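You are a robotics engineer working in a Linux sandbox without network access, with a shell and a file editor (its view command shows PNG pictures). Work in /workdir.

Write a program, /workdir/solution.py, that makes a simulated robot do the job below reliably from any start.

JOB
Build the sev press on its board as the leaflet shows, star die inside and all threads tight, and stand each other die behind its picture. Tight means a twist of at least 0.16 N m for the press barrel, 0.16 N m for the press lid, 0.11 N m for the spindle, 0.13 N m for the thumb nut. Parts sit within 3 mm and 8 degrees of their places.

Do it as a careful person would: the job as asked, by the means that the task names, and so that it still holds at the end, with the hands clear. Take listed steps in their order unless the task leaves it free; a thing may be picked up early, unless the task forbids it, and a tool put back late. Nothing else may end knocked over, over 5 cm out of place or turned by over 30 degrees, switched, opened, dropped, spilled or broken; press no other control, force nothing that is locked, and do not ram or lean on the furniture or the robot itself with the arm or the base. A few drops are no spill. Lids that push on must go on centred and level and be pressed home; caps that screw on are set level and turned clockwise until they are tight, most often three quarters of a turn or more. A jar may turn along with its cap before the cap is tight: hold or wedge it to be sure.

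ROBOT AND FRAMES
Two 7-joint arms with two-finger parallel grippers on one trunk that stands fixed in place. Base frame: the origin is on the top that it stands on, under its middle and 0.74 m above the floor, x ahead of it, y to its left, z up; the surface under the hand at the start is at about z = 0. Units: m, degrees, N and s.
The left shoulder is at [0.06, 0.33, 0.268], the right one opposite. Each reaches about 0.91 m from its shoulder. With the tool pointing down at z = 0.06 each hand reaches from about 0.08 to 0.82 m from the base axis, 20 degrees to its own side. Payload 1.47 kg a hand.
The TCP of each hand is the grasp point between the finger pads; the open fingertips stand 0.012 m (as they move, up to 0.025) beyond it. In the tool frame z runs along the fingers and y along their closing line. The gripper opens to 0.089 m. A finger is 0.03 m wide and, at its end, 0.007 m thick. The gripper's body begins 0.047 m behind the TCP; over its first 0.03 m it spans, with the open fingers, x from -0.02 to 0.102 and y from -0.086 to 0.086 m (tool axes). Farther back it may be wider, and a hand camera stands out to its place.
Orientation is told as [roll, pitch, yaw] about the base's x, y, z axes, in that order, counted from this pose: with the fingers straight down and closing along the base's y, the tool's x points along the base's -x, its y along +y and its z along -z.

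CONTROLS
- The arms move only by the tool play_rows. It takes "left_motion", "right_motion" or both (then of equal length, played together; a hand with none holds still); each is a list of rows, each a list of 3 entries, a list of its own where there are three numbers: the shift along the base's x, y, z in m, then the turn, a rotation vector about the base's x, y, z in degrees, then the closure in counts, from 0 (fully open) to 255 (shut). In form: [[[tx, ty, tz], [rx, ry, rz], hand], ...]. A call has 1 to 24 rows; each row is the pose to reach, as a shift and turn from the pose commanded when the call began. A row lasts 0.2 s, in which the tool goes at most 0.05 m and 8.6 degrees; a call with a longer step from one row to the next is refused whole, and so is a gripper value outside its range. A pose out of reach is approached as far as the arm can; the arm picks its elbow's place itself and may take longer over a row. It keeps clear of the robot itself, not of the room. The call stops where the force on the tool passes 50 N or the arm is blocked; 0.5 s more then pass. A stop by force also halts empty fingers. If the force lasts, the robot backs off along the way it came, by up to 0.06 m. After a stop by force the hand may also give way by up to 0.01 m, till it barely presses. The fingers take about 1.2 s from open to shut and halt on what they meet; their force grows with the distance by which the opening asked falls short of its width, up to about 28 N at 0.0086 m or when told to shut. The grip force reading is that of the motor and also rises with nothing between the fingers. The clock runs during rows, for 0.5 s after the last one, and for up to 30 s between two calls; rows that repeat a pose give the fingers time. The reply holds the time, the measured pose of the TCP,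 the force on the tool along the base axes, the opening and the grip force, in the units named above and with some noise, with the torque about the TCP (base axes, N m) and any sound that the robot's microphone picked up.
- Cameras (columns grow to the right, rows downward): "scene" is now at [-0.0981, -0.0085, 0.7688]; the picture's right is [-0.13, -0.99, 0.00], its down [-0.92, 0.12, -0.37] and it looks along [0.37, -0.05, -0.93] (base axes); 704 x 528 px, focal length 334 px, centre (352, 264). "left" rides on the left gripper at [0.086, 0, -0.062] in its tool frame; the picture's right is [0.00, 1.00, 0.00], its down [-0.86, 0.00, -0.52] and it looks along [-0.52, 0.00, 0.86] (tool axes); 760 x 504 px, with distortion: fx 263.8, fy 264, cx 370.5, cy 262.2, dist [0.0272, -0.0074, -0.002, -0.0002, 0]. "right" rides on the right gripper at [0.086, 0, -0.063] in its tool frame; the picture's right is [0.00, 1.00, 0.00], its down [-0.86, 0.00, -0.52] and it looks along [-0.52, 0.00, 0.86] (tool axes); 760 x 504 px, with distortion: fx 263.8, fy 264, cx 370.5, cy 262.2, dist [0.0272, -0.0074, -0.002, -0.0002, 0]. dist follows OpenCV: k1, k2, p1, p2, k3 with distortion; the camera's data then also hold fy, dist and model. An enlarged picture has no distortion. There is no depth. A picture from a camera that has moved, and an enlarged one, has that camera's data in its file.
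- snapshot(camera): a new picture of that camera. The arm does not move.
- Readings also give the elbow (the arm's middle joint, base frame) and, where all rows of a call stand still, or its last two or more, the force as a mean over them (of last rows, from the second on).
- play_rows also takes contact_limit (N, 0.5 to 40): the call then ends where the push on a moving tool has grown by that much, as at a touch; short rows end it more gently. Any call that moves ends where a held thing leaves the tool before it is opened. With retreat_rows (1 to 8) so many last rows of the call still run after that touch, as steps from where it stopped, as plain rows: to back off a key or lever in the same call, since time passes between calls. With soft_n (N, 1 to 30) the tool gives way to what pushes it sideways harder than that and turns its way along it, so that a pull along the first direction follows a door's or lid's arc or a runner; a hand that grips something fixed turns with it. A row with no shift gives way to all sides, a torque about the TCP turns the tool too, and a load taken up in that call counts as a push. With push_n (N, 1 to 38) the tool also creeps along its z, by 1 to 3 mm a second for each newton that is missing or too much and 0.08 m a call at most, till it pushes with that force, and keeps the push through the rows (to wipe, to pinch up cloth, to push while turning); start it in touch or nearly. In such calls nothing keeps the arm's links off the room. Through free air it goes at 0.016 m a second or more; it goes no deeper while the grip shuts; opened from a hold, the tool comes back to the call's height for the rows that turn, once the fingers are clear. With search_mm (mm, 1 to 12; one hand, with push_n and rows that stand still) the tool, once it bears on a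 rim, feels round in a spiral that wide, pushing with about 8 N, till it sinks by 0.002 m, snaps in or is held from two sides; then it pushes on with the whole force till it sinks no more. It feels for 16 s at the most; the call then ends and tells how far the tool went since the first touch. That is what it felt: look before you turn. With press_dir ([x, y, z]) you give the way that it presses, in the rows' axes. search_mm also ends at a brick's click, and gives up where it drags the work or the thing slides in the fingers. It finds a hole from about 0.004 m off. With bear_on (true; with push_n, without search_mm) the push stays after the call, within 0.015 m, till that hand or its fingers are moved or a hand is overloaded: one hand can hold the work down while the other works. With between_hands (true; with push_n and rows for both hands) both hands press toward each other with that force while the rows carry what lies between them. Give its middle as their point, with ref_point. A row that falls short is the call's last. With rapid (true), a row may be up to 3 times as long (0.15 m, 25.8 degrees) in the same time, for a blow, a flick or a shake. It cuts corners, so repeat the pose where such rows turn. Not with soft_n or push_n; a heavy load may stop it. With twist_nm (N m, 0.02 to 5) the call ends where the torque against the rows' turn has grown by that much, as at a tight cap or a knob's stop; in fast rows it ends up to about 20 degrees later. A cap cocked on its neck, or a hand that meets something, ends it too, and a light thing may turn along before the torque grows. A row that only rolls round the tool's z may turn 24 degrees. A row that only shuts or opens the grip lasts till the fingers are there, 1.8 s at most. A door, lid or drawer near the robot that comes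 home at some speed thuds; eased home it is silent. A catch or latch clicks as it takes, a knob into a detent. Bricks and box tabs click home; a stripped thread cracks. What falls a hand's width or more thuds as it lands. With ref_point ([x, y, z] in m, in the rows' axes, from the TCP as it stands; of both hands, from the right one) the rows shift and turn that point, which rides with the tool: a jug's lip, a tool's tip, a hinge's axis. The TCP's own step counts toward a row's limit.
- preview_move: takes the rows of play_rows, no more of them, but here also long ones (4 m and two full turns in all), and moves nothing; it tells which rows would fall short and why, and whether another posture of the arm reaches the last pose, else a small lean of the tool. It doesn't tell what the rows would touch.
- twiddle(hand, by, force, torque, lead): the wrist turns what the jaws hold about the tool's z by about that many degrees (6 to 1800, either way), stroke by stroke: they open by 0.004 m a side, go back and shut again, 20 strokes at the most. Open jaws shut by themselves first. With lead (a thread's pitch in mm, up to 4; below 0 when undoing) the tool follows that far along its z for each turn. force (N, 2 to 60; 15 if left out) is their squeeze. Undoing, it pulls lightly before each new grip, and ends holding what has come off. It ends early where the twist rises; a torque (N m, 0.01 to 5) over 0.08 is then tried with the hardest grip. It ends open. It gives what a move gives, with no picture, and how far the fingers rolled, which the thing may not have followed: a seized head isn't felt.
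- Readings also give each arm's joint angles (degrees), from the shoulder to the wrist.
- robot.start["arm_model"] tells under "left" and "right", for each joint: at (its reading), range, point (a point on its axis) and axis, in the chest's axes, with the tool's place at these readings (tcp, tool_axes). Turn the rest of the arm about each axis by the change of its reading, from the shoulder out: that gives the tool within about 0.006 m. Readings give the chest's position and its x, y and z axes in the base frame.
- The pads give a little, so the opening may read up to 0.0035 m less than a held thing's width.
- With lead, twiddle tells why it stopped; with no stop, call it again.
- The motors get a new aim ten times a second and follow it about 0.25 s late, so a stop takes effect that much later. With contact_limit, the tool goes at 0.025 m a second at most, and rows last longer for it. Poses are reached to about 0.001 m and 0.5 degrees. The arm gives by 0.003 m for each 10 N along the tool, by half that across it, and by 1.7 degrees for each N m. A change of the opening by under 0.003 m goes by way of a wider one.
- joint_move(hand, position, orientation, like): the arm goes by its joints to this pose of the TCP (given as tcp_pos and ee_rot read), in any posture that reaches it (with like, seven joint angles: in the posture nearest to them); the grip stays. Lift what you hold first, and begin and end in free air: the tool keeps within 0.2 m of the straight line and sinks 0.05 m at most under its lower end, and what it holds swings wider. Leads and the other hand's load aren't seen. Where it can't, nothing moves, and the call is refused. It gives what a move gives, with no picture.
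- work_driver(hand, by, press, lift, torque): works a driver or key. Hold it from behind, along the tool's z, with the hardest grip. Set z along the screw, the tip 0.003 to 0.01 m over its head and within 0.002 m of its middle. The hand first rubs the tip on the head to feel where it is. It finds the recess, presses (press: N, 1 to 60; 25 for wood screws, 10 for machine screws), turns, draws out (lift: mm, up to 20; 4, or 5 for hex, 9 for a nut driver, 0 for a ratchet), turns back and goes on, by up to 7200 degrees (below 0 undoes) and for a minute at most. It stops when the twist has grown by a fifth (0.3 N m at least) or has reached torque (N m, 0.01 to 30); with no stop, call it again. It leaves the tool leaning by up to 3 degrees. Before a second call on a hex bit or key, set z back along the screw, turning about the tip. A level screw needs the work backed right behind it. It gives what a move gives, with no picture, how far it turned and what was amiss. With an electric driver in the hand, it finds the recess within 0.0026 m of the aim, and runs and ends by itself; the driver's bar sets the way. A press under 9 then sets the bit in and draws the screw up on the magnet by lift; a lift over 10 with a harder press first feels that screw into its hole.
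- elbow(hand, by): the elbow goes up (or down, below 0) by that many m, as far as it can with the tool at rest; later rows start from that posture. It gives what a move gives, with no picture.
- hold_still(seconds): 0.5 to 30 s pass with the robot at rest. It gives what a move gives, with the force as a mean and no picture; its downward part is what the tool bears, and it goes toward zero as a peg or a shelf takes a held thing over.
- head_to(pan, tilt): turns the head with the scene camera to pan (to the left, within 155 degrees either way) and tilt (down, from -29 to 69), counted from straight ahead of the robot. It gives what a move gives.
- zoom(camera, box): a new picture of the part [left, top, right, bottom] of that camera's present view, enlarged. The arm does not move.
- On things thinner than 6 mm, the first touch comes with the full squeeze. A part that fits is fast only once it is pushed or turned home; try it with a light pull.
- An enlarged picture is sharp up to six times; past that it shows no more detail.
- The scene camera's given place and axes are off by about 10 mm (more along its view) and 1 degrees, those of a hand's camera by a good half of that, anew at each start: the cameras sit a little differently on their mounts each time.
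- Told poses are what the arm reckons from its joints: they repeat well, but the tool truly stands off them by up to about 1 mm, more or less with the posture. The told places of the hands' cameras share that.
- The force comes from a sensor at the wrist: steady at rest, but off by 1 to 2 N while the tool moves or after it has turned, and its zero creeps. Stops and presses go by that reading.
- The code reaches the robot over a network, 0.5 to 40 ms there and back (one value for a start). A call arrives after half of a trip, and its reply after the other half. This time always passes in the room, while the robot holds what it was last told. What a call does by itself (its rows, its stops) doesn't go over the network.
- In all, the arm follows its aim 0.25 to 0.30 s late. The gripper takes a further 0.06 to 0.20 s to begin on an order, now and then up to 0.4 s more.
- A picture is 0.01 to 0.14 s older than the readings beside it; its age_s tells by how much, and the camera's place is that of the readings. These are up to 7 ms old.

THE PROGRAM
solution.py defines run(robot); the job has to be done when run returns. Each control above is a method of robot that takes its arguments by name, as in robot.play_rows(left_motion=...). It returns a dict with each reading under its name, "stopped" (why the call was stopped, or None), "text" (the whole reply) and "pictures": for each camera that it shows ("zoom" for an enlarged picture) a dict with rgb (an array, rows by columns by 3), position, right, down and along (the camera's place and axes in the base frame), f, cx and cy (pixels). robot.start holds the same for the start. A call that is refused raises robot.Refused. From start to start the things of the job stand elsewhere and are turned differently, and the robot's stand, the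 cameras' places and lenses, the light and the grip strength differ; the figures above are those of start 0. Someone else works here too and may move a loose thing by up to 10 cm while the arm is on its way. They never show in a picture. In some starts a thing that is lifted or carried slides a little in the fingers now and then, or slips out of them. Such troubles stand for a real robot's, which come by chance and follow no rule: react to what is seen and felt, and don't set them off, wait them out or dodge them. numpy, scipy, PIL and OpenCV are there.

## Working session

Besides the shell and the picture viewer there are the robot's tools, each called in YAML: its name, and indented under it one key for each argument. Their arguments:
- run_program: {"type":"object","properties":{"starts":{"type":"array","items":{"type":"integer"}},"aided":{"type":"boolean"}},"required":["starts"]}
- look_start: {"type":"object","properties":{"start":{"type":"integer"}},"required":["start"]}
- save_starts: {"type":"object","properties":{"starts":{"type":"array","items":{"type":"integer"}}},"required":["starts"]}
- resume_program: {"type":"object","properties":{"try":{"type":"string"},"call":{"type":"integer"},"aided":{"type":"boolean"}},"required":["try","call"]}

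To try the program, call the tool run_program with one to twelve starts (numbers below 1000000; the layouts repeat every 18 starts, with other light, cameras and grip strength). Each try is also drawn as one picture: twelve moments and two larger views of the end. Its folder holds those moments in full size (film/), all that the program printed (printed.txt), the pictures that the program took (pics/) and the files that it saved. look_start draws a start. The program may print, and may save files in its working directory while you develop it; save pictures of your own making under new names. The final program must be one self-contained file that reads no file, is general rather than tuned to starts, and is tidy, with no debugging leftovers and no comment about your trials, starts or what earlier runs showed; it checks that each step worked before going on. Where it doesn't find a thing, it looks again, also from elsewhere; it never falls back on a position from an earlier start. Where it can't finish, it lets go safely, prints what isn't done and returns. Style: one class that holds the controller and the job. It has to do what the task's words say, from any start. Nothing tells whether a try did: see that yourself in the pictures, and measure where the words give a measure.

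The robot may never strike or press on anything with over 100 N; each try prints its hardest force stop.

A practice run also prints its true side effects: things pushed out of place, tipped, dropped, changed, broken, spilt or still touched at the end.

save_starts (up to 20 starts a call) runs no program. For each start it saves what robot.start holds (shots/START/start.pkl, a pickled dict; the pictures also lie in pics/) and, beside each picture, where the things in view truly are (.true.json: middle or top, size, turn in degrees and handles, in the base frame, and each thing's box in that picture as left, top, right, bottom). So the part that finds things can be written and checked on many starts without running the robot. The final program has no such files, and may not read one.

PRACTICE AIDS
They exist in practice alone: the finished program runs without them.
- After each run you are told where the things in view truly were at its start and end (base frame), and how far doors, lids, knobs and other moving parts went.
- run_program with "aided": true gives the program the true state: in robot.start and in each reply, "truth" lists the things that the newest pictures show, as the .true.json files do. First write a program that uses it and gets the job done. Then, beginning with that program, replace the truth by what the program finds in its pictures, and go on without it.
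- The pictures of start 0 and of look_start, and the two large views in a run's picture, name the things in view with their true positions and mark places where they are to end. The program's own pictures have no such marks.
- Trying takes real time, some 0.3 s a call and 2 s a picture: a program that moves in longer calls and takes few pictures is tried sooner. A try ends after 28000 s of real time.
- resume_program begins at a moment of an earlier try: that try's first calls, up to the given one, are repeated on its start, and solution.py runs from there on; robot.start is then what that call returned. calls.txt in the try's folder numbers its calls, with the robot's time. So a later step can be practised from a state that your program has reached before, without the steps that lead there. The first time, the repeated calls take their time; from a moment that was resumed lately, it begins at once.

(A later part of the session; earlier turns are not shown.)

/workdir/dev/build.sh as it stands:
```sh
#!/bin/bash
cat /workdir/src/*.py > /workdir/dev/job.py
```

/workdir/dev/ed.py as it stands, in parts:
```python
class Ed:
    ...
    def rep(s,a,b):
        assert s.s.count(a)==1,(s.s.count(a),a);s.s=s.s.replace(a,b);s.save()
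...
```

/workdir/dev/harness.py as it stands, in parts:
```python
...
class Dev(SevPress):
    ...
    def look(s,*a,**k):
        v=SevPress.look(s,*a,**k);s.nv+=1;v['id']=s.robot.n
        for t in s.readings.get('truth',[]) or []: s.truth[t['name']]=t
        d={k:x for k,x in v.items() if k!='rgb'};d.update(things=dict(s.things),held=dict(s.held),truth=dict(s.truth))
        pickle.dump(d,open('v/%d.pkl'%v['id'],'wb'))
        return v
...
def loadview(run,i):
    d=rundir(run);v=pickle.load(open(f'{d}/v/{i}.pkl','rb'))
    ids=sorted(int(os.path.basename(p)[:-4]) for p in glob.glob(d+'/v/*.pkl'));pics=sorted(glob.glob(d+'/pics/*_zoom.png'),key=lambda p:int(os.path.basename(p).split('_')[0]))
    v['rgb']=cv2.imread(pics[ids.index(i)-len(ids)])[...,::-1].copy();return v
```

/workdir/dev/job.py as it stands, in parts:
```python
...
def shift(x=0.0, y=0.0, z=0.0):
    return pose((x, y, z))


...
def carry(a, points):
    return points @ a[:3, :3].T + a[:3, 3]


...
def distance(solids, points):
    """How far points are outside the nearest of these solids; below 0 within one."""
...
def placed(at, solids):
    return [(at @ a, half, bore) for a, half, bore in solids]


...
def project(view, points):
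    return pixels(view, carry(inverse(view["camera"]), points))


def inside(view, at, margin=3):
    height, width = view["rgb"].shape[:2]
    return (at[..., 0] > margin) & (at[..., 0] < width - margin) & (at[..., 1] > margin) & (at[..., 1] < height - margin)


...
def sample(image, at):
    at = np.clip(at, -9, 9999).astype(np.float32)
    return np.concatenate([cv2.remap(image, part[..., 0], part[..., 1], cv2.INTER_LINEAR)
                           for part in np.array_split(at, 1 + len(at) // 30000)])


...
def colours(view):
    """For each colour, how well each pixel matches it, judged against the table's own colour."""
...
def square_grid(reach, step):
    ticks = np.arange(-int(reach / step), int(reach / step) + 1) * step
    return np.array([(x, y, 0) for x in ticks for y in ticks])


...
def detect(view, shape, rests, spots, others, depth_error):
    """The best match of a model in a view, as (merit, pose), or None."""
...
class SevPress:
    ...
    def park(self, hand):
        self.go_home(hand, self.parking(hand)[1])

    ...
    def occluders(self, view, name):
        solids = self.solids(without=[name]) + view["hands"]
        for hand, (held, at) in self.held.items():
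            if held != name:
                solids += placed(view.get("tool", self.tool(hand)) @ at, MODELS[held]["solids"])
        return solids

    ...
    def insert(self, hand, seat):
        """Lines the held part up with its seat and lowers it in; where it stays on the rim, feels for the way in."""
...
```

```bash
cd /workdir; sed -n 321,620p src/f_job.py
```

```text
        self.steer(hand, shift(z=-0.001) @ chosen[3][0], contact_limit=3)
        del self.held[hand]
        self.grip(hand, (width + 12) * MM)
        self.move(hand, self.aim[hand] @ shift(z=-0.07), length=0.008)

    def hand_over(self, giver):
        """Holds a part out upright, for the other hand to take it from above. Gives that hand."""
        name, within = self.held[giver]
        upright = STANDING if name in SPARE_DIES else np.eye(4)
        options = [(abs(wrap(np.degrees(np.arctan2(tool[1, 2], tool[0, 2])) + 85 * SIDE[giver])) / 30 + 10 * abs(x - 0.45) + 10 * z,
                    giver, tool, [tool @ shift(z=-0.13)], at)
                   for x, z, yaw in itertools.product((0.33, 0.39, 0.45), (0.2, 0.25, 0.3), range(0, 360, 15))
                   for at in [shift(x, -0.04 * SIDE[giver], z) @ turn("z", yaw) @ upright] for tool in [at @ inverse(within)]]
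        chosen = self.travel_cheaply(options)
        if chosen is None:
            raise RuntimeError(f"can't hold out the {name}")
        self.check_hold(giver)
        self.steer(giver, chosen[4] @ inverse(self.held[giver][1]))
        self.things[name] = chosen[4]
        hovering = self.hover(name)
        if hovering is None:
            raise RuntimeError(f"can't pass the {name} to the other hand")
        hand, within = hovering
        self.close_in(hand, name, within, GRIPS[name].width)
        self.forget(name)
        self.held = {hand: (name, within)}
        self.grip(giver, self.opening(giver) + 0.016)
        self.move(giver, self.aim[giver] @ shift(z=-0.13), length=0.015)
        self.check_hold(hand)
        return hand

    def fetch(self, name):
        """Gets a part into a hand, the right way up for fitting it, however it lies. Gives the hand."""
        for _ in range(6):
            if name not in self.things:
                self.hunt(name)
            stands = name in self.carrier or (name in LOOSE and self.things[name][2, 2] > 0.999)
            hand = self.take(name) if stands else None
            if hand:
                return hand
            hand = self.pick_up(name)
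            within = self.held[hand][1]
            if self.outlook(name, within, self.width[hand] / MM)[1]:
                return self.hand_over(hand)
            if name == "star die" and within[2, 2] < -0.997:
                return hand
            self.set_down(hand)
        raise RuntimeError(f"can't stand the {name} up")

    # ---- putting

    def seats(self, name):
        """The poses that a part may take on its mate, in the mate's frame, each with a cost."""
        seat, along_board = SEATS[name], yaw_of(self.things["board"]) - yaw_of(self.things[SEATS[name].mate])
        yaws = np.arange(0, 360, seat.step) + along_board * (name == "spindle")
        x, y = self.slots[name] if name in SPARE_DIES else (POCKET * (name == "die ring"), 0)
        return [(shift(x * MM, y * MM, seat.height * MM) @ turn("z", yaw) @ (STANDING if name in SPARE_DIES else np.eye(4)),
                 abs(wrap(yaw - along_board, 180)) / 10 if name == "cross handle" else 0) for yaw in yaws]

    def bring(self, hand):
        """Carries what the hand holds over its seat. Gives the seat in its mate's frame."""
        name, within = self.held[hand]
        mate, _, entry, _, _ = SEATS[name]
        for _ in range(3):
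            choices = [(hand, self.things[mate] @ at @ inverse(within), cost) for at, cost in self.seats(name)]
            choices = self.ranked(choices, GRIPS[name].leaving, ["board", *set(PRESS) & set(self.built)], 60 * (name in THREADS))
            number = self.travel([(hand, shift(z=(entry + 25) * MM) @ tool, [tool]) for hand, tool in choices])
            if number is None:
                raise RuntimeError(f"can't reach the place of the {name}")
            seat = inverse(self.things[mate]) @ choices[number][1] @ within
            if self.locate(hand, "board", 0.008):
                return seat
            self.find_again(hand, "board")
        raise RuntimeError("can't measure the board")

    def over(self, hand, seat, height):
        """The tool's pose at which the held part is so many mm over its seat."""
        name, within = self.held[hand]
        return shift(z=height * MM) @ self.things[SEATS[name].mate] @ seat @ inverse(within)

    def height(self, hand, seat):
        return (self.tool(hand) - self.over(hand, seat, 0))[2, 3] / MM

    def in_slot(self, hand):
        """Whether the held die, eased off its rest, meets a wall on both sides."""
        middle, pushes = shift(z=0.002) @ self.aim[hand], []
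        for side in (1, -1):
            self.move(hand, middle, middle @ shift(y=side * 0.002), length=0.002, rest=4)
            pushes.append(self.readings[hand + "_mean force"] @ middle[:3, 1])
        self.move(hand, middle, shift(z=-0.002) @ middle, length=0.002)
        return pushes[1] - pushes[0] > 1.5

    def is_in(self, hand, seat):
        """Whether the held part has gone into its seat, though it may have slid in the fingers."""
        name = self.held[hand][0]
        enough = SEATS[name].rest + (4 if name in DROPPED_IN else 2.5 if name == "spindle" else 1.8)
        if self.height(hand, seat) > enough and name != "piston":
            self.check_hold(hand)
        return self.height(hand, seat) <= enough or (name in SPARE_DIES and self.in_slot(hand))

    def insert(self, hand, seat):
        """Lines the held part up with its seat and lowers it in; where it stays on the rim, feels for the way in."""
        name = self.held[hand][0]
        mate, _, entry, rest, _ = SEATS[name]
        for _ in range(3):
            for height in (12, 3):
                self.check_hold(hand)
                if mate != "board" or height < 12:
                    self.locate(hand, "board" if name == "cross handle" else mate, 0.002)
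                if self.steer(hand, self.over(hand, seat, entry + height), contact_limit=5):
                    break
            self.steer(hand, self.over(hand, seat, rest - (0 if name in DROPPED_IN else 2)), length=0.002, contact_limit=4)
            if self.is_in(hand, seat):
                return
            if name not in DROPPED_IN:
                self.play(hand, [self.aim[hand]] * 3, push_n=6, search_mm=2.5, press_dir=[0, 0, -1])
                if self.is_in(hand, seat):
                    return
            self.lift(hand, max(entry + 15 - self.height(hand, seat), 12) * MM, length=0.005)
        raise LookupError(f"the {name} doesn't go in")

    def twist(self, hand):
        """The twist about the tool's axis that resists a clockwise turn."""
        return self.readings[hand + "_ft_torque"][2]

    def centre_on(self, hand, name, height):
        """Brings the open fingers to their place on a part that stands so many mm over its seat."""
        self.grip(hand, GRIPS[name].leaving * MM)
        self.locate(hand, "board", 0.004)
        guess = shift(z=height * MM) @ self.things[name]
        place, at = self.grasps(name, guess)[0][:3, 3], self.sighting(hand, name, guess)
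        self.steer(hand, pointing_down(place if at is None else np.r_[at[:2, 3], place[2]], tool_yaw(self.aim[hand])), contact_limit=6)

    def screw(self, hand, name):
        """Runs a part that is set on its thread down to its seat. Tells whether it stopped there, and not before."""
        pitch, rolled = THREADS[name].pitch, 0
        whole = SEATS[name].rest / pitch * 360
        for _ in range(8):
            reply = self.call("twiddle", hand=hand, by=min(whole + 400 - rolled, 1080), force=20, torque=0.08, lead=pitch)
            self.aim[hand] = self.tool(hand)
            rolled += reply["fingers rolled"]
            self.centre_on(hand, name, max(0, 0.95 * whole - rolled) / 360 * pitch)
            if reply["stopped"] and rolled > 0.8 * whole:
                return True
            if rolled > whole + 300:
                break
        return False

    def unscrew(self, hand, name):
        """Takes off a part that didn't run down its thread as it should."""
        pitch = THREADS[name].pitch
        for _ in range(3):
            reply = self.call("twiddle", hand=hand, by=-1080, force=20, lead=-pitch)
            if reply["stopped"]:
                break
        self.aim[hand] = self.tool(hand)
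        if not self.shut(hand, GRIPS[name].width) or self.move(hand, shift(z=0.03) @ self.aim[hand], length=0.005, contact_limit=6):
            raise RuntimeError(f"the {name} neither runs down its thread nor comes off")

    def tighten(self, hand, name):
        """Turns a part on in small steps, till the twist is well over what counts as tight or rises no more."""
        thread, zero, twists = THREADS[name], self.twist(hand), [0, 0]
        self.grip(hand, 0)
        if thread.tight > 0.15:
            self.move(hand, shift(z=-0.001) @ self.aim[hand])
        while len(twists) < 36 and max(twists) < thread.goal:
            self.play(hand, [self.aim[hand] @ turn("z", 1.5)] * 3)
            twists.append(self.twist(hand) - zero)
            if len(twists) > 12 and max(twists[-8:]) <= max(twists[:-8]) and sorted(twists)[-2] > thread.tight:
                break
        if max(twists) < thread.goal and sorted(twists)[-2] < thread.tight:
            raise RuntimeError(f"the {name} doesn't get tight")

    def sighting(self, camera, name, seat):
        """The pose of a part that should be at this seat, or None if it doesn't show there."""
        view = self.look_at(camera, name, seat)
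        right = view["camera"][:3, 0] * [1, 1, 0]
        plane = np.c_[right, UP, np.cross(right, UP)]
        at, share = self.measure(view, name, seat, 0.003, 0, slack_of((0.7, 0.7, 3), (1, 1, 3)), plane)
        return at if share > FOUND else None

    def sits(self, camera, name):
        """Whether a part is seen where it was meant to go. The height of thin ones shows poorly."""
        at = self.sighting(camera, name, self.things[name])
        if at is None:
            return False
        step = step_between(self.things[name], at)
        return (np.linalg.norm(step[:2]) < 0.003 and np.degrees(np.linalg.norm(step[3:5])) < 5
                and abs(step[2]) < (0.008 if name in SPARE_DIES or name == "spindle" else 0.003))

    def read_square(self, hand):
        """Measures how the square on the spindle is turned."""
        at = self.things["spindle"]
        view = self.look(hand, at[:3, 3] + 0.088 * UP, 0.014)
        best = []
        for yaw in range(0, 90, 10):
            edges = visible_edges(view, SQUARE, at @ turn("z", yaw), view["hands"])
            fit, _ = fit_edges([(view, edges)], search_edges(view, edges, at @ turn("z", yaw), 0.001, 5), at @ turn("z", yaw), RESTING)
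            best.append((edge_score(view, moved(fit, edges), np.zeros((1, 3)), edge_field(view, 1.5))[0], yaw_of(fit)))
        self.things["spindle"] = pose(at[:3, 3]) @ turn("z", max(best)[1])

    def fit(self, name):
        """Takes a part, puts it in its place and checks it there."""
        hand = self.fetch(name)
        seat = self.bring(hand)
        self.insert(hand, seat)
        hold = self.held.pop(hand)
        self.things[name], self.carrier[name] = self.things[SEATS[name].mate] @ seat, SEATS[name].mate
        if name in THREADS:
            if not self.screw(hand, name):
                self.unscrew(hand, name)
                self.held[hand] = hold
                self.forget(name)
                raise LookupError(f"the {name} didn't take its thread")
            self.tighten(hand, name)
        self.grip(hand, GRIPS[name].leaving * MM)
        self.lift(hand, 0.045, length=0.01)
        self.locate(hand, "board", 0.005)
        if not self.sits(hand, name):
            raise RuntimeError(f"the {name} doesn't sit in its place")
        if name == "spindle":
            self.locate(hand, name, 0.002)
            self.read_square(hand)

    def let_go(self):
        """Takes empty fingers away from the work, and sets down what a hand still holds."""
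        for hand in HANDS:
            if hand in self.held:
                self.things.pop(self.held[hand][0], None)
                self.width[hand] = self.opening(hand)
                if self.opening(hand) < 0.0012:
                    del self.held[hand]
            if hand not in self.held and self.aim[hand][2, 3] < HIGH - 0.01:
                self.grip(hand, self.opening(hand) + 0.012)
                self.move(hand, self.aim[hand] @ shift(z=-0.06), length=0.02)
        for hand in list(self.held):
            self.move(hand, shift(z=0.03) @ self.aim[hand], length=0.005, contact_limit=6)
            self.set_down(hand)

    def persist(self, step, *arguments):
        """Does a step, and begins it again where a part was missed, lost or wouldn't go in."""
        reason = None
        for _ in range(12):
            try:
                if reason:
                    self.let_go()
                return step(*arguments)
            except LookupError as trouble:
                reason = trouble
        raise RuntimeError(reason)

    def build(self):
        self.prepare()
        self.persist(self.draw_out)
        for name in SPARE_DIES + PRESS:
            try:
                self.persist(self.fit, name)
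                self.built.append(name)
            except RuntimeError as trouble:
                if name in PRESS:
                    raise
                print(f"Going on without the {name}: {trouble}.")
                self.let_go()

    def inspect(self):
        """The dies that were stood in their slots but don't show there."""
        self.locate("scene", "board", 0.005)
        return [name for name in self.built if name in SPARE_DIES and not self.sits("scene", name)]

    def work(self):
        """Does the job as far as it can be done, takes the hands away and tells what is left."""
        troubles = RuntimeError, LookupError, self.robot.Refused
        try:
            self.build()
        except troubles as trouble:
            print(f"Stopped: {trouble}.")
        for step in (self.let_go, lambda: self.park("left"), lambda: self.park("right")):
            with contextlib.suppress(*troubles):
                step()
        for name in self.inspect() if self.built else ():
            print(f"The {name} doesn't show in its place any more.")
        left = [name for name in SPARE_DIES + PRESS if name not in self.built]
        print("Not fitted: " + ", ".join(left) + "." if left else "The press is built and the dies stand in their slots.")


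def run(robot):
    SevPress(robot).work()
```

```bash
cd /workdir/dev; ls; cat extest.py; cat exset.py; cat harness.py
```

```text
__pycache__
base.py
build.sh
cal.pkl
drops.py
dropset.py
ed.py
exset.py
extest.py
fake.py
full.py
grabs.py
harness.py
job.py
layouts.py
lyshow.py
lytest.py
m1.py
m2.py
m3.py
m4.py
m5.py
mont.py
off.py
ov.py
plan.py
pv.sh
reach.py
rec.py
rs.sh
sh.sh
st.sh
t1.py
t2.py
t3.py
t4.py
t5.py
vis.py
vs.py
why.py
import sys;sys.path.insert(0,'/workdir/dev')
from exset import *
import multiprocessing as mp
def state(c):
    s=SevPress(R(0));vs=[loadview(c['run'],i) for i in c['ids']];s.things=dict(vs[0]['things']);s.things.pop(c['name'],None)
    s.body=COLUMNS+placed(turn('z',pickle.load(open(f"/workdir/shots/{c['run'][1]%18}/start.pkl",'rb'))['head pan, tilt'][0]),MAST);s.table=np.array([[-.15,-.85],[.8,.75]]);return s,vs
def one(c):
    cv2.setNumThreads(1);s,vs=state(c);t0=time.time();s.views_around=lambda *a:vs
    merit,at=s.examine(c['name'],c['point']);txt='%-26s %s tilt%3.0f merit %.2f'%(c['tag'],'here' if c['here'] else 'away',c['tilt'],merit);ok=False
    if at is not None:
        e=(carry(at,MODELS[c['name']]['middle'])-c['centre'])*1000;t=angle_between(at[:3,2],UP);tt=abs(90-c['tilt']) if c['name'] in SPARE_DIES else c['tilt']
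        if MODELS[c['name']]['tilts']==90: t,tt=min(t,180-t),min(tt,180-tt)
        ok=np.linalg.norm(e)<3 and abs(t-tt)<3;txt+=' err %.1f dtilt %.0f %.0fs'%(np.linalg.norm(e),t-tt,time.time()-t0)
    return txt,at,merit,ok
if __name__=='__main__':
    cs=[c for c in cases(eval(sys.argv[1])) if len(sys.argv)<4 or any(a in c['tag'] for a in sys.argv[3:])]
    with mp.Pool(2) as p: rs=p.map(one,cs,1)
    ims=[]
    for c,r in zip(cs,rs):
        if sys.argv[2]!='bad' or (c['here'] and not r[3]) or (r[3] and r[2]<.45) or (not r[3] and r[2]>.2): print(r[0],'' if r[3] else 'BAD')
        if sys.argv[2]=='show':
            for i in c['ids']: ims.append(crop(loadview(c['run'],i),c['centre'] if c['here'] else c['point'],MODELS[c['name']]['radius']+0.006,[(c['name'],r[1])] if r[1] is not None else []))
    if ims: sheet(ims,cols=3,w=390)
    print('good',sorted(round(float(r[2]),2) for r in rs if r[3])[:12],sum(r[3] for r in rs),'of',sum(c['here'] for c in cs),'wrong',sorted(round(float(r[2]),2) for r in rs if not r[3])[-6:])
import sys,re;sys.path.insert(0,'/workdir/dev')
from ov import *
from why import R
def cases(runs=(30,)):
    out=[]
    for d in sorted(p for r in runs for p in glob.glob('/workdir/runs/%03d_*'%r)):
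        run=(int(d.split('/')[-1][:3]),int(d.split('start')[-1]));ids=sorted(int(os.path.basename(p)[:-4]) for p in glob.glob(d+'/v/*.pkl'));last=0
        for l in open(d+'/out.txt'):
            m=re.match(r' *#(\d+)',l)
            if m: last=int(m[1])
            m=re.match(r' *> examine ([a-z ]+) \[(.*)\]',l)
            if m: name,pt,first=m[1],np.array(m[2].split(),float),last+1
            m=re.match(r' *< examine \[(\S+) (.*)\]',l)
            if m:
                vs=[i for i in ids if first<i<=last+1][-3:]
                if len(vs)<2: continue
                t=pickle.load(open(f'{d}/v/{vs[-1]}.pkl','rb'))['truth'][name];c=np.array(t['centre']);here=np.linalg.norm((c-pt)[:2])<MODELS[name]['radius']+0.02
                if any(o['run']==run and o['name']==name and np.linalg.norm(o['point']-pt)<0.012 and np.linalg.norm(o['centre']-c)<0.001 for o in out): continue
                out.append(dict(run=run,name=name,point=pt,ids=vs,centre=c,tilt=t['tilt'],yaw=t['yaw'],here=here,merit=float(m[1]),at=None if m[2]=='None' else parse(m[2]),tag='%d/%d %s %d'%(*run,name,vs[0])))
    return out
def crop(v,c,r,items=()):
    p=project(v,c);h=r/pixel_size(v,c);k=130/h
    im=cv2.warpAffine((255*(v['rgb']/255.)**0.75).astype(np.uint8),np.array([[1,0,-p[0]+1.5*h],[0,1,-p[1]+h]])*k,(390,260),flags=cv2.INTER_CUBIC)
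    for name,at in items:
        e=moved(at,visible_edges(v,MODELS[name],at,[]))
        for q in (project(v,e[:,:3])-p)*k+[195,130]: cv2.circle(im,(int(q[0]),int(q[1])),1,(255,0,255),-1)
    return im
if __name__=='__main__':
    ims=[]
    for c in cases(eval(sys.argv[1])):
        if any(a in c['tag'] for a in sys.argv[2:]):
            for i in c['ids']:
                im=crop(loadview(c['run'],i),c['centre'] if c['here'] else c['point'],MODELS[c['name']]['radius']+0.006);cv2.putText(im,c['tag'],(3,15),0,0.5,(255,255,0),1);ims.append(im)
        elif len(sys.argv)==2: print(c['tag'],c['here'],c['merit'],c['tilt'],end='; ')
    if ims: sheet(ims,cols=3,w=390)
import sys,os,time,pickle,functools,traceback,glob
import numpy as np,cv2
import job
from job import *
np.set_printoptions(precision=4,suppress=True,linewidth=200)
def ps(a):
    a=np.asarray(a);z=a[:3,2]
    return '(%.1f %.1f %.1f y%.1f t%.1f,%.1f)'%(*(a[:3,3]*1000),yaw_of(a),*np.degrees(np.arcsin(np.clip(z[:2],-1,1))))
def fmt(x):
    if isinstance(x,np.ndarray): return ps(x) if x.shape==(4,4) else (str(x) if x.size<8 else '..')
    if isinstance(x,dict): return 'v%s'%x.get('id') if 'rgb' in x else '{..}'
    if isinstance(x,(list,tuple)): return '['+' '.join(fmt(y) for y in x[:4])+(' +%d'%(len(x)-4) if len(x)>4 else '')+']'
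    if isinstance(x,(float,np.floating)): return '%.4g'%x
    return str(x)
def rundir(r): return glob.glob('/workdir/runs/%03d_*'%r)[0] if isinstance(r,int) else '/workdir/runs/%03d_start%d'%tuple(r)
def angle_between(a,b): return np.degrees(np.arccos(np.clip(a@b,-1,1)))
job.print=lambda *a:log('PRINT',*a)
class Proxy:
    def __init__(s,r,n=0): s._r=r;s.n=n;s.h='left';s.start=r.start;s.Refused=r.Refused
    def __getattr__(s,k):
        def f(**kw):
            s.n+=1
            try: r=getattr(s._r,k)(**kw)
            except s.Refused as e: log(f'  #{s.n} {k} REFUSED {e}');raise
            if k in('zoom','snapshot'): return r
            if k=='preview_move':
                if 'every row' not in r['text']: log(f'  #{s.n} preview',r['text'][:130])
                return r
            h=kw.get('hand') or ('left' if 'left_motion' in kw else 'right' if 'right_motion' in kw else getattr(s,'h','left'));s.h=h
            o={a:b for a,b in kw.items() if not a.endswith('_motion') and a not in('hand','like','position','orientation')}
            m=kw.get(h+'_motion');extra=[l for l in r['text'].split('\n') if not l.startswith(('clock','left_','right_','chest','head pan','left joints allow','right joints allow'))]
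            log(f"  #{s.n} t{r['clock']} {k[:5]} {h[0]}{len(m) if m else ''} {o or ''} p{np.round(np.array(r[h+'_tcp_pos'])*1000,1).tolist()} r{r[h+'_ee_rot']} F{r.get(h+'_mean force',r[h+'_contact_force'])} Tz{r[h+'_ft_torque'][2]} w{r[h+'_grip_width']*1000:.1f}/{r[h+'_gripper_force']} q{[round(x) for x in r[h+'_joint angles']]}",*extra)
            return r
        return f
OUT=None;T0=time.time()
def log(*a): print(*a,file=OUT,flush=True)
QUIET={'obstacles','forget','shut','shunned','holds','outlook','ways_to_grip','travel_cheaply','overviews','views_around','unexplained','strays','measure_lying','home_of','search_lying','call','arm_model','tool','angles','opening','solids','play','move','lift','grip','hand_skin','clearance','follow','in_reach','route','homes','occluders','look','park','go_home','rise','look_at','ranked','locate','grips','place','riders','grasps','headroom','seats','over','height','twist','steer','views_of','travel','parking','overhand','swing','sighting','persist','centre_on','feel_load','work','build'}
STATE=['aim','closure','lens','mount','head','correction','things','held','slot','built','arms']
class Dev(SevPress):
    def __init__(s,robot,resume=None):
        global OUT;OUT=open('out.txt','w');os.makedirs('v',exist_ok=True);s.nv=0;s.depth=0
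        if resume is None: SevPress.__init__(s,Proxy(robot))
        else:
            s.__dict__.update(pickle.load(open(rundir(resume[0])+'/cp_%d.pkl'%resume[1],'rb')));s.robot=Proxy(robot,resume[1])
        s.truth={t['name']:t for t in robot.start.get('truth',[])}
    def checkpoint(s,tag=''):
        d={k:v for k,v in s.__dict__.items() if k not in('robot','depth')};d['readings']={k:v for k,v in s.readings.items() if k!='pictures'}
        pickle.dump(d,open('cp_%d.pkl'%s.robot.n,'wb'));log('CHECKPOINT',s.robot.n,tag,'real %.0f'%(time.time()-T0))
    def look(s,*a,**k):
        v=SevPress.look(s,*a,**k);s.nv+=1;v['id']=s.robot.n
        for t in s.readings.get('truth',[]) or []: s.truth[t['name']]=t
        d={k:x for k,x in v.items() if k!='rgb'};d.update(things=dict(s.things),held=dict(s.held),truth=dict(s.truth))
        pickle.dump(d,open('v/%d.pkl'%v['id'],'wb'))
        return v
    def tr(s,*names):
        for n in names:
            t=s.truth.get({'board':'press board'}.get(n,n))
            at=s.things.get(n)
            for h,(m,w) in s.held.items():
                if m==n: at=s.tool(h)@w
            log('    TRUTH',n,ps(at) if at is not None else None,t and {k:v for k,v in t.items() if k not in('name','size','box','boxes')})
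    def report(s):
        for n,at in s.things.items():
            t=s.truth.get({'board':'press board','leaflet':'sev press leaflet'}.get(n,n))
            log('   ',n,ps(at),(t['centre'],t['yaw'],t['tilt'],t['foot_top_z']) if t else '')
def wrapm(name,f):
    @functools.wraps(f)
    def g(s,*a,**k):
        n0=s.robot.n;leaf=name in('measure','search','adjust')
        if not leaf: log(' '*s.depth+'>',name,*[fmt(x) for x in a],*[f'{p}={fmt(x)}' for p,x in k.items()])
        s.depth+=1
        try: r=f(s,*a,**k)
        finally: s.depth-=1
        if leaf: log(' '*s.depth+'=',name,*[fmt(x) for x in a[:3]],'->',fmt(r))
        elif r is not None: log(' '*s.depth+'<',name,fmt(r))
        return r
    return g
for name,f in list(vars(SevPress).items()):
    if callable(f) and not isinstance(f,staticmethod) and not name.startswith('_') and name not in QUIET: setattr(Dev,name,wrapm(name,f))
_detect=job.detect
def detect_logged(view,shape,*a):
    r=_detect(view,shape,*a)
    if r and OUT and r[0]>0.4: log('      detect',fmt(view),[n for n,m in MODELS.items() if m is shape][0],fmt(r))
    return r
job.detect=detect_logged
def guarded(f):
    def g(robot):
        try: f(robot)
        except Exception: log(traceback.format_exc());print(traceback.format_exc()[-600:])
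        log('real %.0f'%(time.time()-T0))
    return g
def loadview(run,i):
    d=rundir(run);v=pickle.load(open(f'{d}/v/{i}.pkl','rb'))
    ids=sorted(int(os.path.basename(p)[:-4]) for p in glob.glob(d+'/v/*.pkl'));pics=sorted(glob.glob(d+'/pics/*_zoom.png'),key=lambda p:int(os.path.basename(p).split('_')[0]))
    v['rgb']=cv2.imread(pics[ids.index(i)-len(ids)])[...,::-1].copy();return v
```

```bash
cd /workdir/dev; cat rec.py; cat full.py; cat rs.sh st.sh; cat ov.py; cat ed.py
```

```text
import sys; sys.path.insert(0,'/workdir/dev')
from harness import *
class D(Dev):
    def lift_off(s,hand,name,within):
        SevPress.lift_off(s,hand,name,within);s.tr(name)
        if name in s.todrop:
            s.todrop.remove(name);rng=s.rng;slim=name in SLENDER+('star die',)
            k=rng.uniform(0.5,1,2)*rng.choice([-1,1],2)*(14 if slim else 32)
            s.move(hand,shift(z=rng.uniform(0.03,0.08))@s.aim[hand]@turn('y',k[0])@turn('x',k[1]),rest=0)
            s.held.pop(hand);s.grip(hand,(GRIPS[name].width+14)*MM);s.lift(hand,0.05);s.call('hold_still',seconds=2)
            s.checkpoint('dropped '+name);raise LookupError('dropped')
    def settle(s,name,at):
        SevPress.settle(s,name,at);t=s.truth[name];at=s.things[name]
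        log('FOUND',name,'err',np.round((carry(at,MODELS[name]['middle'])-t['centre'])*1000,1),'tilt %.0f true %.0f'%(angle_between(at[:3,2],UP),t['tilt']),'z%.0f'%(t['centre'][2]*1000),s.carrier.get(name,''))
    def trial(s,name):
        try:
            if name in SPARE_DIES: s.fit(name);s.built.append(name);log('RESULT',name,'fitted');return
            h=s.fetch(name);s.look_at(h,name,s.tool(h)@s.held[h][1]);t=s.truth[name]
            log('RESULT',name,'err',np.round((carry(s.tool(h)@s.held[h][1],MODELS[name]['middle'])-t['centre'])*1000,1),'tilt',t['tilt'])
            s.set_down(h)
        except LookupError as e:
            if 'dropped' not in str(e): log('TROUBLE',name,repr(e));s.checkpoint('trouble')
            raise
def go(s,names):
    for name in names:
        try:
            s.persist(s.trial,name)
            if name not in s.things: s.hunt(name)
        except Exception as e:
            log(traceback.format_exc());log('RESULT',name,'FAILED',e);s.checkpoint('failed');s.look(s.robot.h);s.tr(name)
            try: s.let_go()
            except Exception: log(traceback.format_exc());s.held.clear()
@guarded
def run(robot):
    me=int(os.getcwd().split('start')[-1])
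    s=D(robot);s.rng=np.random.default_rng(me);s.todrop=[];s.prepare();s.persist(s.draw_out)
    names=[[SPARE_DIES[me%4],'thumb nut','press lid','spindle'],['star die','die ring','piston',SPARE_DIES[me%4]],['cross handle','press barrel','spindle','thumb nut']][me%3]
    s.todrop=list(names);s.checkpoint('prepared');go(s,names)
import sys; sys.path.insert(0,'/workdir/dev')
from harness import *
class Full(Dev):
    def prepare(s):
        Dev.prepare(s);s.report();s.checkpoint('prepared')
    def take(s,name):
        h=Dev.take(s,name);s.tr(name);return h
    def check_hold(s,h):
        w=s.held[h][1];SevPress.check_hold(s,h)
        if s.held[h][1] is not w: log('    SLID',s.held[h][0],np.round(step_between(w,s.held[h][1])*[1000,1000,1000,57,57,57],1))
    def insert(s,hand,seat):
        n=s.held[hand][0];s.tr(n);Dev.insert(s,hand,seat);log('    height',round(s.height(hand,seat),1))
    def fit(s,name):
        try: Dev.fit(s,name)
        except Exception as e:
            log('TROUBLE',name,repr(e));log(traceback.format_exc() if type(e) not in(LookupError,RuntimeError) else '');s.checkpoint('trouble')
            for c in (s.robot.h,'scene'): s.look(c)
            s.tr(name);raise
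        s.tr(name,'board');s.built.append(name);s.checkpoint(name);s.built.pop()
    def build(s):
        try: SevPress.build(s)
        except Exception:
            log(traceback.format_exc());s.checkpoint('failed');raise
@guarded
def run(robot):
    s=Full(robot);s.work();s.look('scene');s.tr(*s.truth)
#!/bin/bash
for d in /workdir/runs/$(printf %03d $1)_*; do echo "== $(basename $d)"; grep 'TROUBLE\|^FOUND\|^RESULT\|CHECKPOINT.*\(dropped\|trouble\)\|^real\|REFUSED\|> hand_over\|> pick_up' $d/out.txt | sed 's/CHECKPOINT//; s/ real [0-9]*$//; s/press //; s/LookupError//; s/^ *> //; s/  */ /g' | tr '\n' ';' | sed 's/; [0-9]* dropped/\n&/g'; echo; done
#!/bin/bash
for d in /workdir/runs/$(printf %03d $1)_*; do echo "== $(basename $d) $(grep 'TROUBLE\|CHECKPOINT.*\(trouble\|failed\)\|PRINT\|^[A-Za-z]*Error\|^real\|REFUSED\|out of reach,' $d/out.txt | sed 's/CHECKPOINT//; s/ real [0-9]*$//; s/press //; s/ die//; s/PRINT The is built.*/DONE/; s/TROUBLE //; s/LookupError//; s/.*out of reach,.*/short/; s/.*REFUSED.*/refused/; s/ out of the fingers//' | uniq -c | sed 's/^ *1 //; s/^ *//' | tr '\n' ';')"; done
import sys,re;sys.path.insert(0,'/workdir/dev')
from harness import *
def occ(v,name):
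    sol=COLUMNS+MAST+v['hands']
    for n,at in v['things'].items():
        if n!=name: sol+=placed(at,MODELS[n]['solids'])
    for h,(n,w) in v['held'].items():
        if n!=name and 'tool' in v: sol+=placed(v['tool']@w,MODELS[n]['solids'])
    return sol
def draw(v,items,gamma=0.8):
    im=(255*(v['rgb']/255.)**gamma).astype(np.uint8).copy()
    for name,at in items:
        e=moved(at,visible_edges(v,MODELS[name],at,occ(v,name)))
        if not len(e): continue
        gap,_=match_edges(v,e,1.6*tolerance(v,at[:3,3]));ok=np.abs(np.nan_to_num(gap,nan=99))<tolerance(v,at[:3,3])
        for p,o in zip(project(v,e[:,:3]),ok): cv2.circle(im,(int(p[0]*16),int(p[1]*16)),28,(0,255,0) if o else (255,0,255),-1,cv2.LINE_AA,4)
    cv2.putText(im,str(v['id']),(5,25),0,0.9,(255,255,0),2)
    return im
def sheet(ims,out='pics/o.png',cols=3,w=506):
    ims=[cv2.resize(i,(w,w*2//3),interpolation=cv2.INTER_AREA) for i in ims]
    ims+=[np.zeros_like(ims[0])]*(-len(ims)%cols)
    cv2.imwrite('/workdir/'+out,np.vstack([np.hstack(ims[i:i+cols]) for i in range(0,len(ims),cols)])[...,::-1])
def parse(t):
    x,y,z,yaw,tx,ty=map(float,re.findall(r'-?[\d.]+',t))
    return shift(x*MM,y*MM,z*MM)@turn('y',tx)@turn('x',-ty)@turn('z',yaw)
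def results(run):
    R={}
    for l in open(rundir(run)+'/out.txt'):
        m=re.search(r'= measure v(\d+) ([a-z ]+) \(.*-> \[(\(.*?\))',l)
        if m: R.setdefault(int(m[1]),{})[m[2]]=parse(m[3])
    return R
if __name__=='__main__':
    run=eval(sys.argv[1]);R=results(run)
    ids=list(map(int,sys.argv[2:]))
    sheet([draw(loadview(run,i),R.get(i,{}).items()) for i in ids],cols=2 if len(ids)<=4 else 3,w=700 if len(ids)<=4 else 506)
class Ed:
    def __init__(s,f): s.p='/workdir/src/'+{'a':'a_geometry','b':'b_models','c':'c_vision','d':'d_arm','e':'e_controller','f':'f_job'}[f]+'.py';s.s=open(s.p).read()
    def rep(s,a,b):
        assert s.s.count(a)==1,(s.s.count(a),a);s.s=s.s.replace(a,b);s.save()
    def span(s,a,b,new):
        i=s.s.index(a);j=s.s.index(b,i+1);s.s=s.s[:i]+new+s.s[j:];s.save()
    def save(s):
        open(s.p,'w').write(s.s)
        import os;os.system('/workdir/dev/build.sh')
```

```bash
cd /workdir/dev; cat > tb.py <<'E'
import sys;sys.path.insert(0,'/workdir/dev')
from ov import *
ims=[]
for d in sorted(glob.glob('/workdir/runs/028_*'))+sorted(glob.glob('/workdir/runs/030_*')):
    run=(int(d.split('/')[-1][:3]),int(d.split('start')[-1]));ids=sorted(int(os.path.basename(p)[:-4]) for p in glob.glob(d+'/v/*.pkl'))
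    for i in ids[:6]:
        v=loadview(run,i)
        if v['name']=='scene' and v['f']<400: break
    xs,ys=np.arange(-0.3,1.0,0.005),np.arange(-1.1,1.1,0.005)
    grid=np.stack(np.meshgrid(xs,ys,[0],indexing='ij'),-1)[:,:,0]
    at=project(v,grid);im=sample(v['rgb'],at);m=(sample(colours(v)['table'],at)>0.5)&inside(v,at)
    m=cv2.morphologyEx(m.astype(np.uint8),cv2.MORPH_OPEN,np.ones((7,7)))
    im[m>0]=im[m>0]//2+np.array([0,100,0],np.uint8)
    im=im[::-1,::-1].copy();cv2.putText(im,str(run[1]),(5,20),0,0.7,(255,255,0),2);ims.append(im)
cv2.imwrite('/workdir/pics/o.png',np.vstack([np.hstack(ims[i:i+3]) for i in range(0,18,3)])[...,::-1])
E
python3 tb.py
```

```text
(no output)
```

View /workdir/pics/o.png

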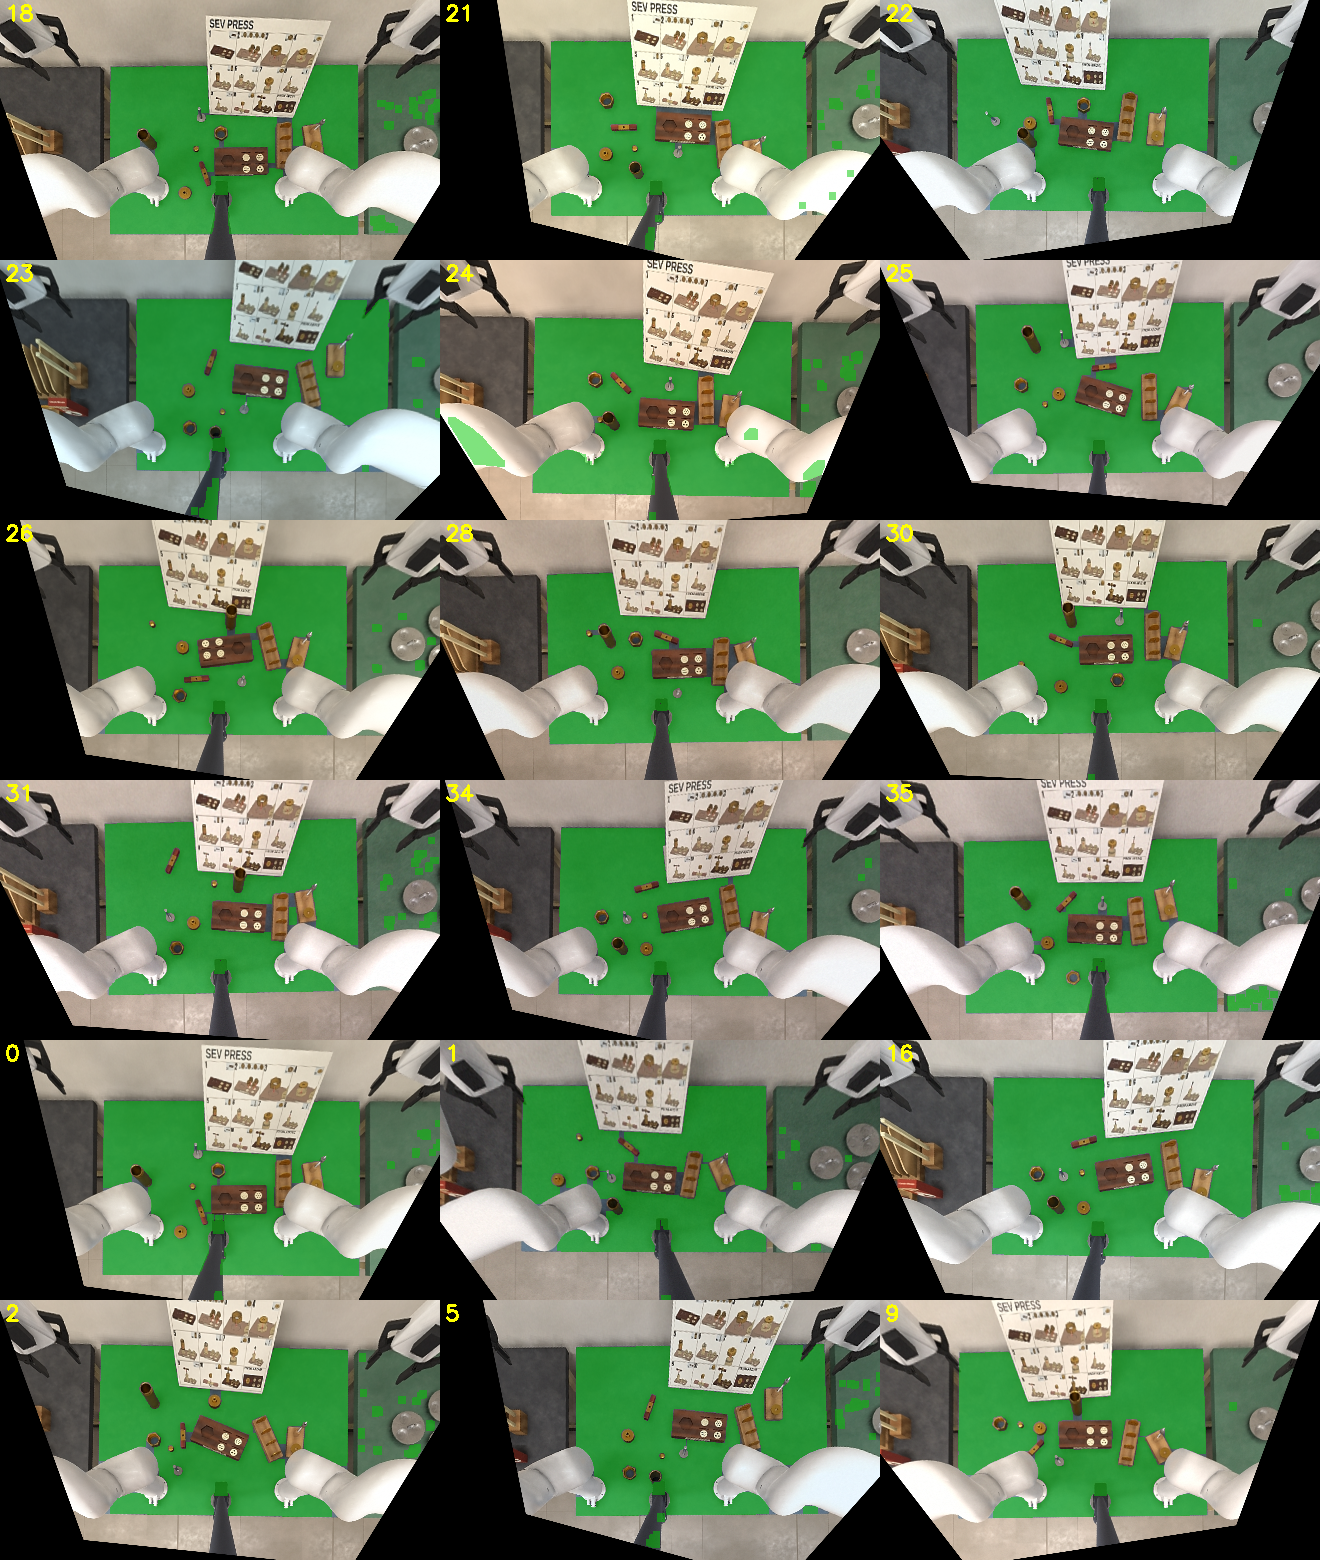

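```bash
cd /workdir/dev; cat > /tmp/e1.py <<'E'
from ed import Ed
e=Ed('c')
e.rep('''def outline(shape, at, eye):''','''def table_bounds(view):
    """The near right and the far left corner of the table's top."""
    spots = square_grid(1.1, 0.01).reshape(221, 221, 3)
    at = project(view, spots)
    mask = (sample(colours(view)["table"], at) > 0.5) & inside(view, at)
    labels = cv2.connectedComponents(cv2.morphologyEx(mask.astype(np.uint8), cv2.MORPH_OPEN, np.ones((3, 3))))[1]
    own = labels[(np.linalg.norm(spots - [0.35, 0, 0], axis=2) < 0.3) & (labels > 0)]
    return np.percentile(spots[np.isin(labels, own), :2], [0.2, 99.8], axis=0)


def outline(shape, at, eye):''')
e=Ed('e')
e.rep('''        self.things = {}
        self.held = {}
''','''        self.table = table_bounds(self.look("scene"))
        self.things = {}
        self.held = {}
''') if 0 else None
e.rep('''        self.things = {}
        self.held = {}
''','''        self.table = None
        self.walls = []
        self.things = {}
        self.held = {}
''')
e.rep('''        """The robot's own columns and all things that stand somewhere."""
        return self.body + [solid for name, at in self.things.items() if name not in without
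                            for solid in placed(at, MODELS[name]["solids"])]
''','''        """The robot's own columns, what is around the table and all things that stand somewhere."""
        return self.body + self.walls + [solid for name, at in self.things.items() if name not in without
                                         for solid in placed(at, MODELS[name]["solids"])]

    def on_table(self, points, margin=0.0):
        return ((points[..., :2] > self.table[0] + margin) & (points[..., :2] < self.table[1] - margin)).all(-1)
''')
e.rep('''        arm, tall = self.arms[hand], placed(self.things.get("leaflet", shift(z=-9)), MODELS["leaflet"]["solids"])
''','''        arm, tall = self.arms[hand], self.walls + placed(self.things.get("leaflet", shift(z=-9)), MODELS["leaflet"]["solids"])
''')
e.rep('''            if 0.06 < area < 8 and -0.15 < point[0] < 0.8 and abs(point[1]) < 0.9:''','''            if 0.06 < area < 8 and self.on_table(point):''')
e.rep('''            spots = spots[(spots[:, 0] > -0.15) & (spots[:, 0] < 0.78)]
            match = detect(view, shape, [(np.eye(4), shape["period"])], spots, self.occluders(view, name),
                           1.5 if self.calibrated else 8)''','''            match = detect(view, shape, [(np.eye(4), shape["period"])], spots[self.on_table(spots)], self.occluders(view, name),
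                           1.5 if self.calibrated else 8)''')
e.rep('''    def survey(self, names):''','''    def measure_table(self):
        """Learns where the table ends: there is a wall behind it and other people's work at its sides."""
        for hand in HANDS:
            self.park(hand)
        self.table = table_bounds(self.look("scene"))
        (_, right), (far, left) = self.table / MM
        self.walls = [box((far, far + 100), (-1200, 1200), (0, 900))] + [
            box((-200, far), (y + side * 120, y + side * 500), (0, 250)) for y, side in ((left, 1), (right, -1))]

    def survey(self, names):''')
e=Ed('f')
e.rep('''        self.survey(["board", "leaflet"])
        for hand''','''        self.measure_table()
        self.survey(["board", "leaflet"])
        for hand''')
e.rep('''        self.calibrated = True
''','''        self.calibrated = True
        self.measure_table()
''')
e.rep('''        spots = spots[(spots[:, 0] > 0.19) & (distance(''','''        spots = spots[(spots[:, 0] > 0.19) & self.on_table(spots, 0.12) & (distance(''')
E
python3 /tmp/e1.py; cat > tb.py <<'E'
import sys;sys.path.insert(0,'/workdir/dev')
from ov import *
for d in sorted(glob.glob('/workdir/runs/028_*'))+sorted(glob.glob('/workdir/runs/030_*')):
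    run=(int(d.split('/')[-1][:3]),int(d.split('start')[-1]));ids=sorted(int(os.path.basename(p)[:-4]) for p in glob.glob(d+'/v/*.pkl'))
    for i in ids[:6]:
        v=loadview(run,i)
        if v['name']=='scene' and v['f']<400: break
    w=loadview(run,ids[40]);l=w['things']['leaflet'];t=table_bounds(v)
    print(run[1],t.ravel().round(2),'leaflet max x %.3f'%carry(l,MODELS['leaflet']['skin'])[:,0].max(), '%.3f'%carry(l,MODELS['leaflet']['skin']*0.8)[:,0].max())
E
python3 tb.py
```

```text
Traceback (most recent call last):
  File "/tmp/e1.py", line 1, in <module>
    from ed import Ed
ModuleNotFoundError: No module named 'ed'
Traceback (most recent call last):
  File "/workdir/dev/tb.py", line 8, in <module>
    w=loadview(run,ids[40]);l=w['things']['leaflet'];t=table_bounds(v)
                                                       ^^^^^^^^^^^^
NameError: name 'table_bounds' is not defined
```

```bash
cd /workdir/dev; PYTHONPATH=. python3 /tmp/e1.py; python3 tb.py
```

```text
18 [-0.17 -0.68  0.66  0.54] leaflet max x 0.648 0.626
21 [-0.23 -0.73  0.79  0.54] leaflet max x 0.666 0.644
22 [-0.06 -0.54  0.8   0.71] leaflet max x 0.765 0.743
23 [-0.28 -0.84  0.8   0.41] leaflet max x 0.781 0.757
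24 [-0.18 -0.66  0.7   0.63] leaflet max x 0.678 0.653
25 [-0.07 -0.62  0.78  0.61] leaflet max x 0.735 0.712
26 [-0.07 -0.63  0.76  0.6 ] leaflet max x 0.780 0.756
28 [-0.12 -0.7   0.75  0.56] leaflet max x 0.712 0.690
30 [-0.07 -0.56  0.77  0.6 ] leaflet max x 0.781 0.759
31 [-0.07 -0.69  0.8   0.57] leaflet max x 0.744 0.722
34 [-0.08 -0.73  0.75  0.5 ] leaflet max x 0.739 0.715
35 [-0.16 -0.59  0.7   0.67] leaflet max x 0.672 0.652
0 [-0.29 -0.68  0.69  0.58] leaflet max x 0.646 0.625
1 [-0.06 -0.53  0.76  0.68] leaflet max x 0.762 0.741
16 [-0.08 -0.76  0.8   0.53] leaflet max x 0.753 0.729
2 [-0.08 -0.64  0.77  0.6 ] leaflet max x 0.773 0.751
5 [-0.22 -0.83  0.77  0.41] leaflet max x 0.780 0.756
9 [-0.09 -0.53  0.75  0.7 ] leaflet max x 0.738 0.717
```

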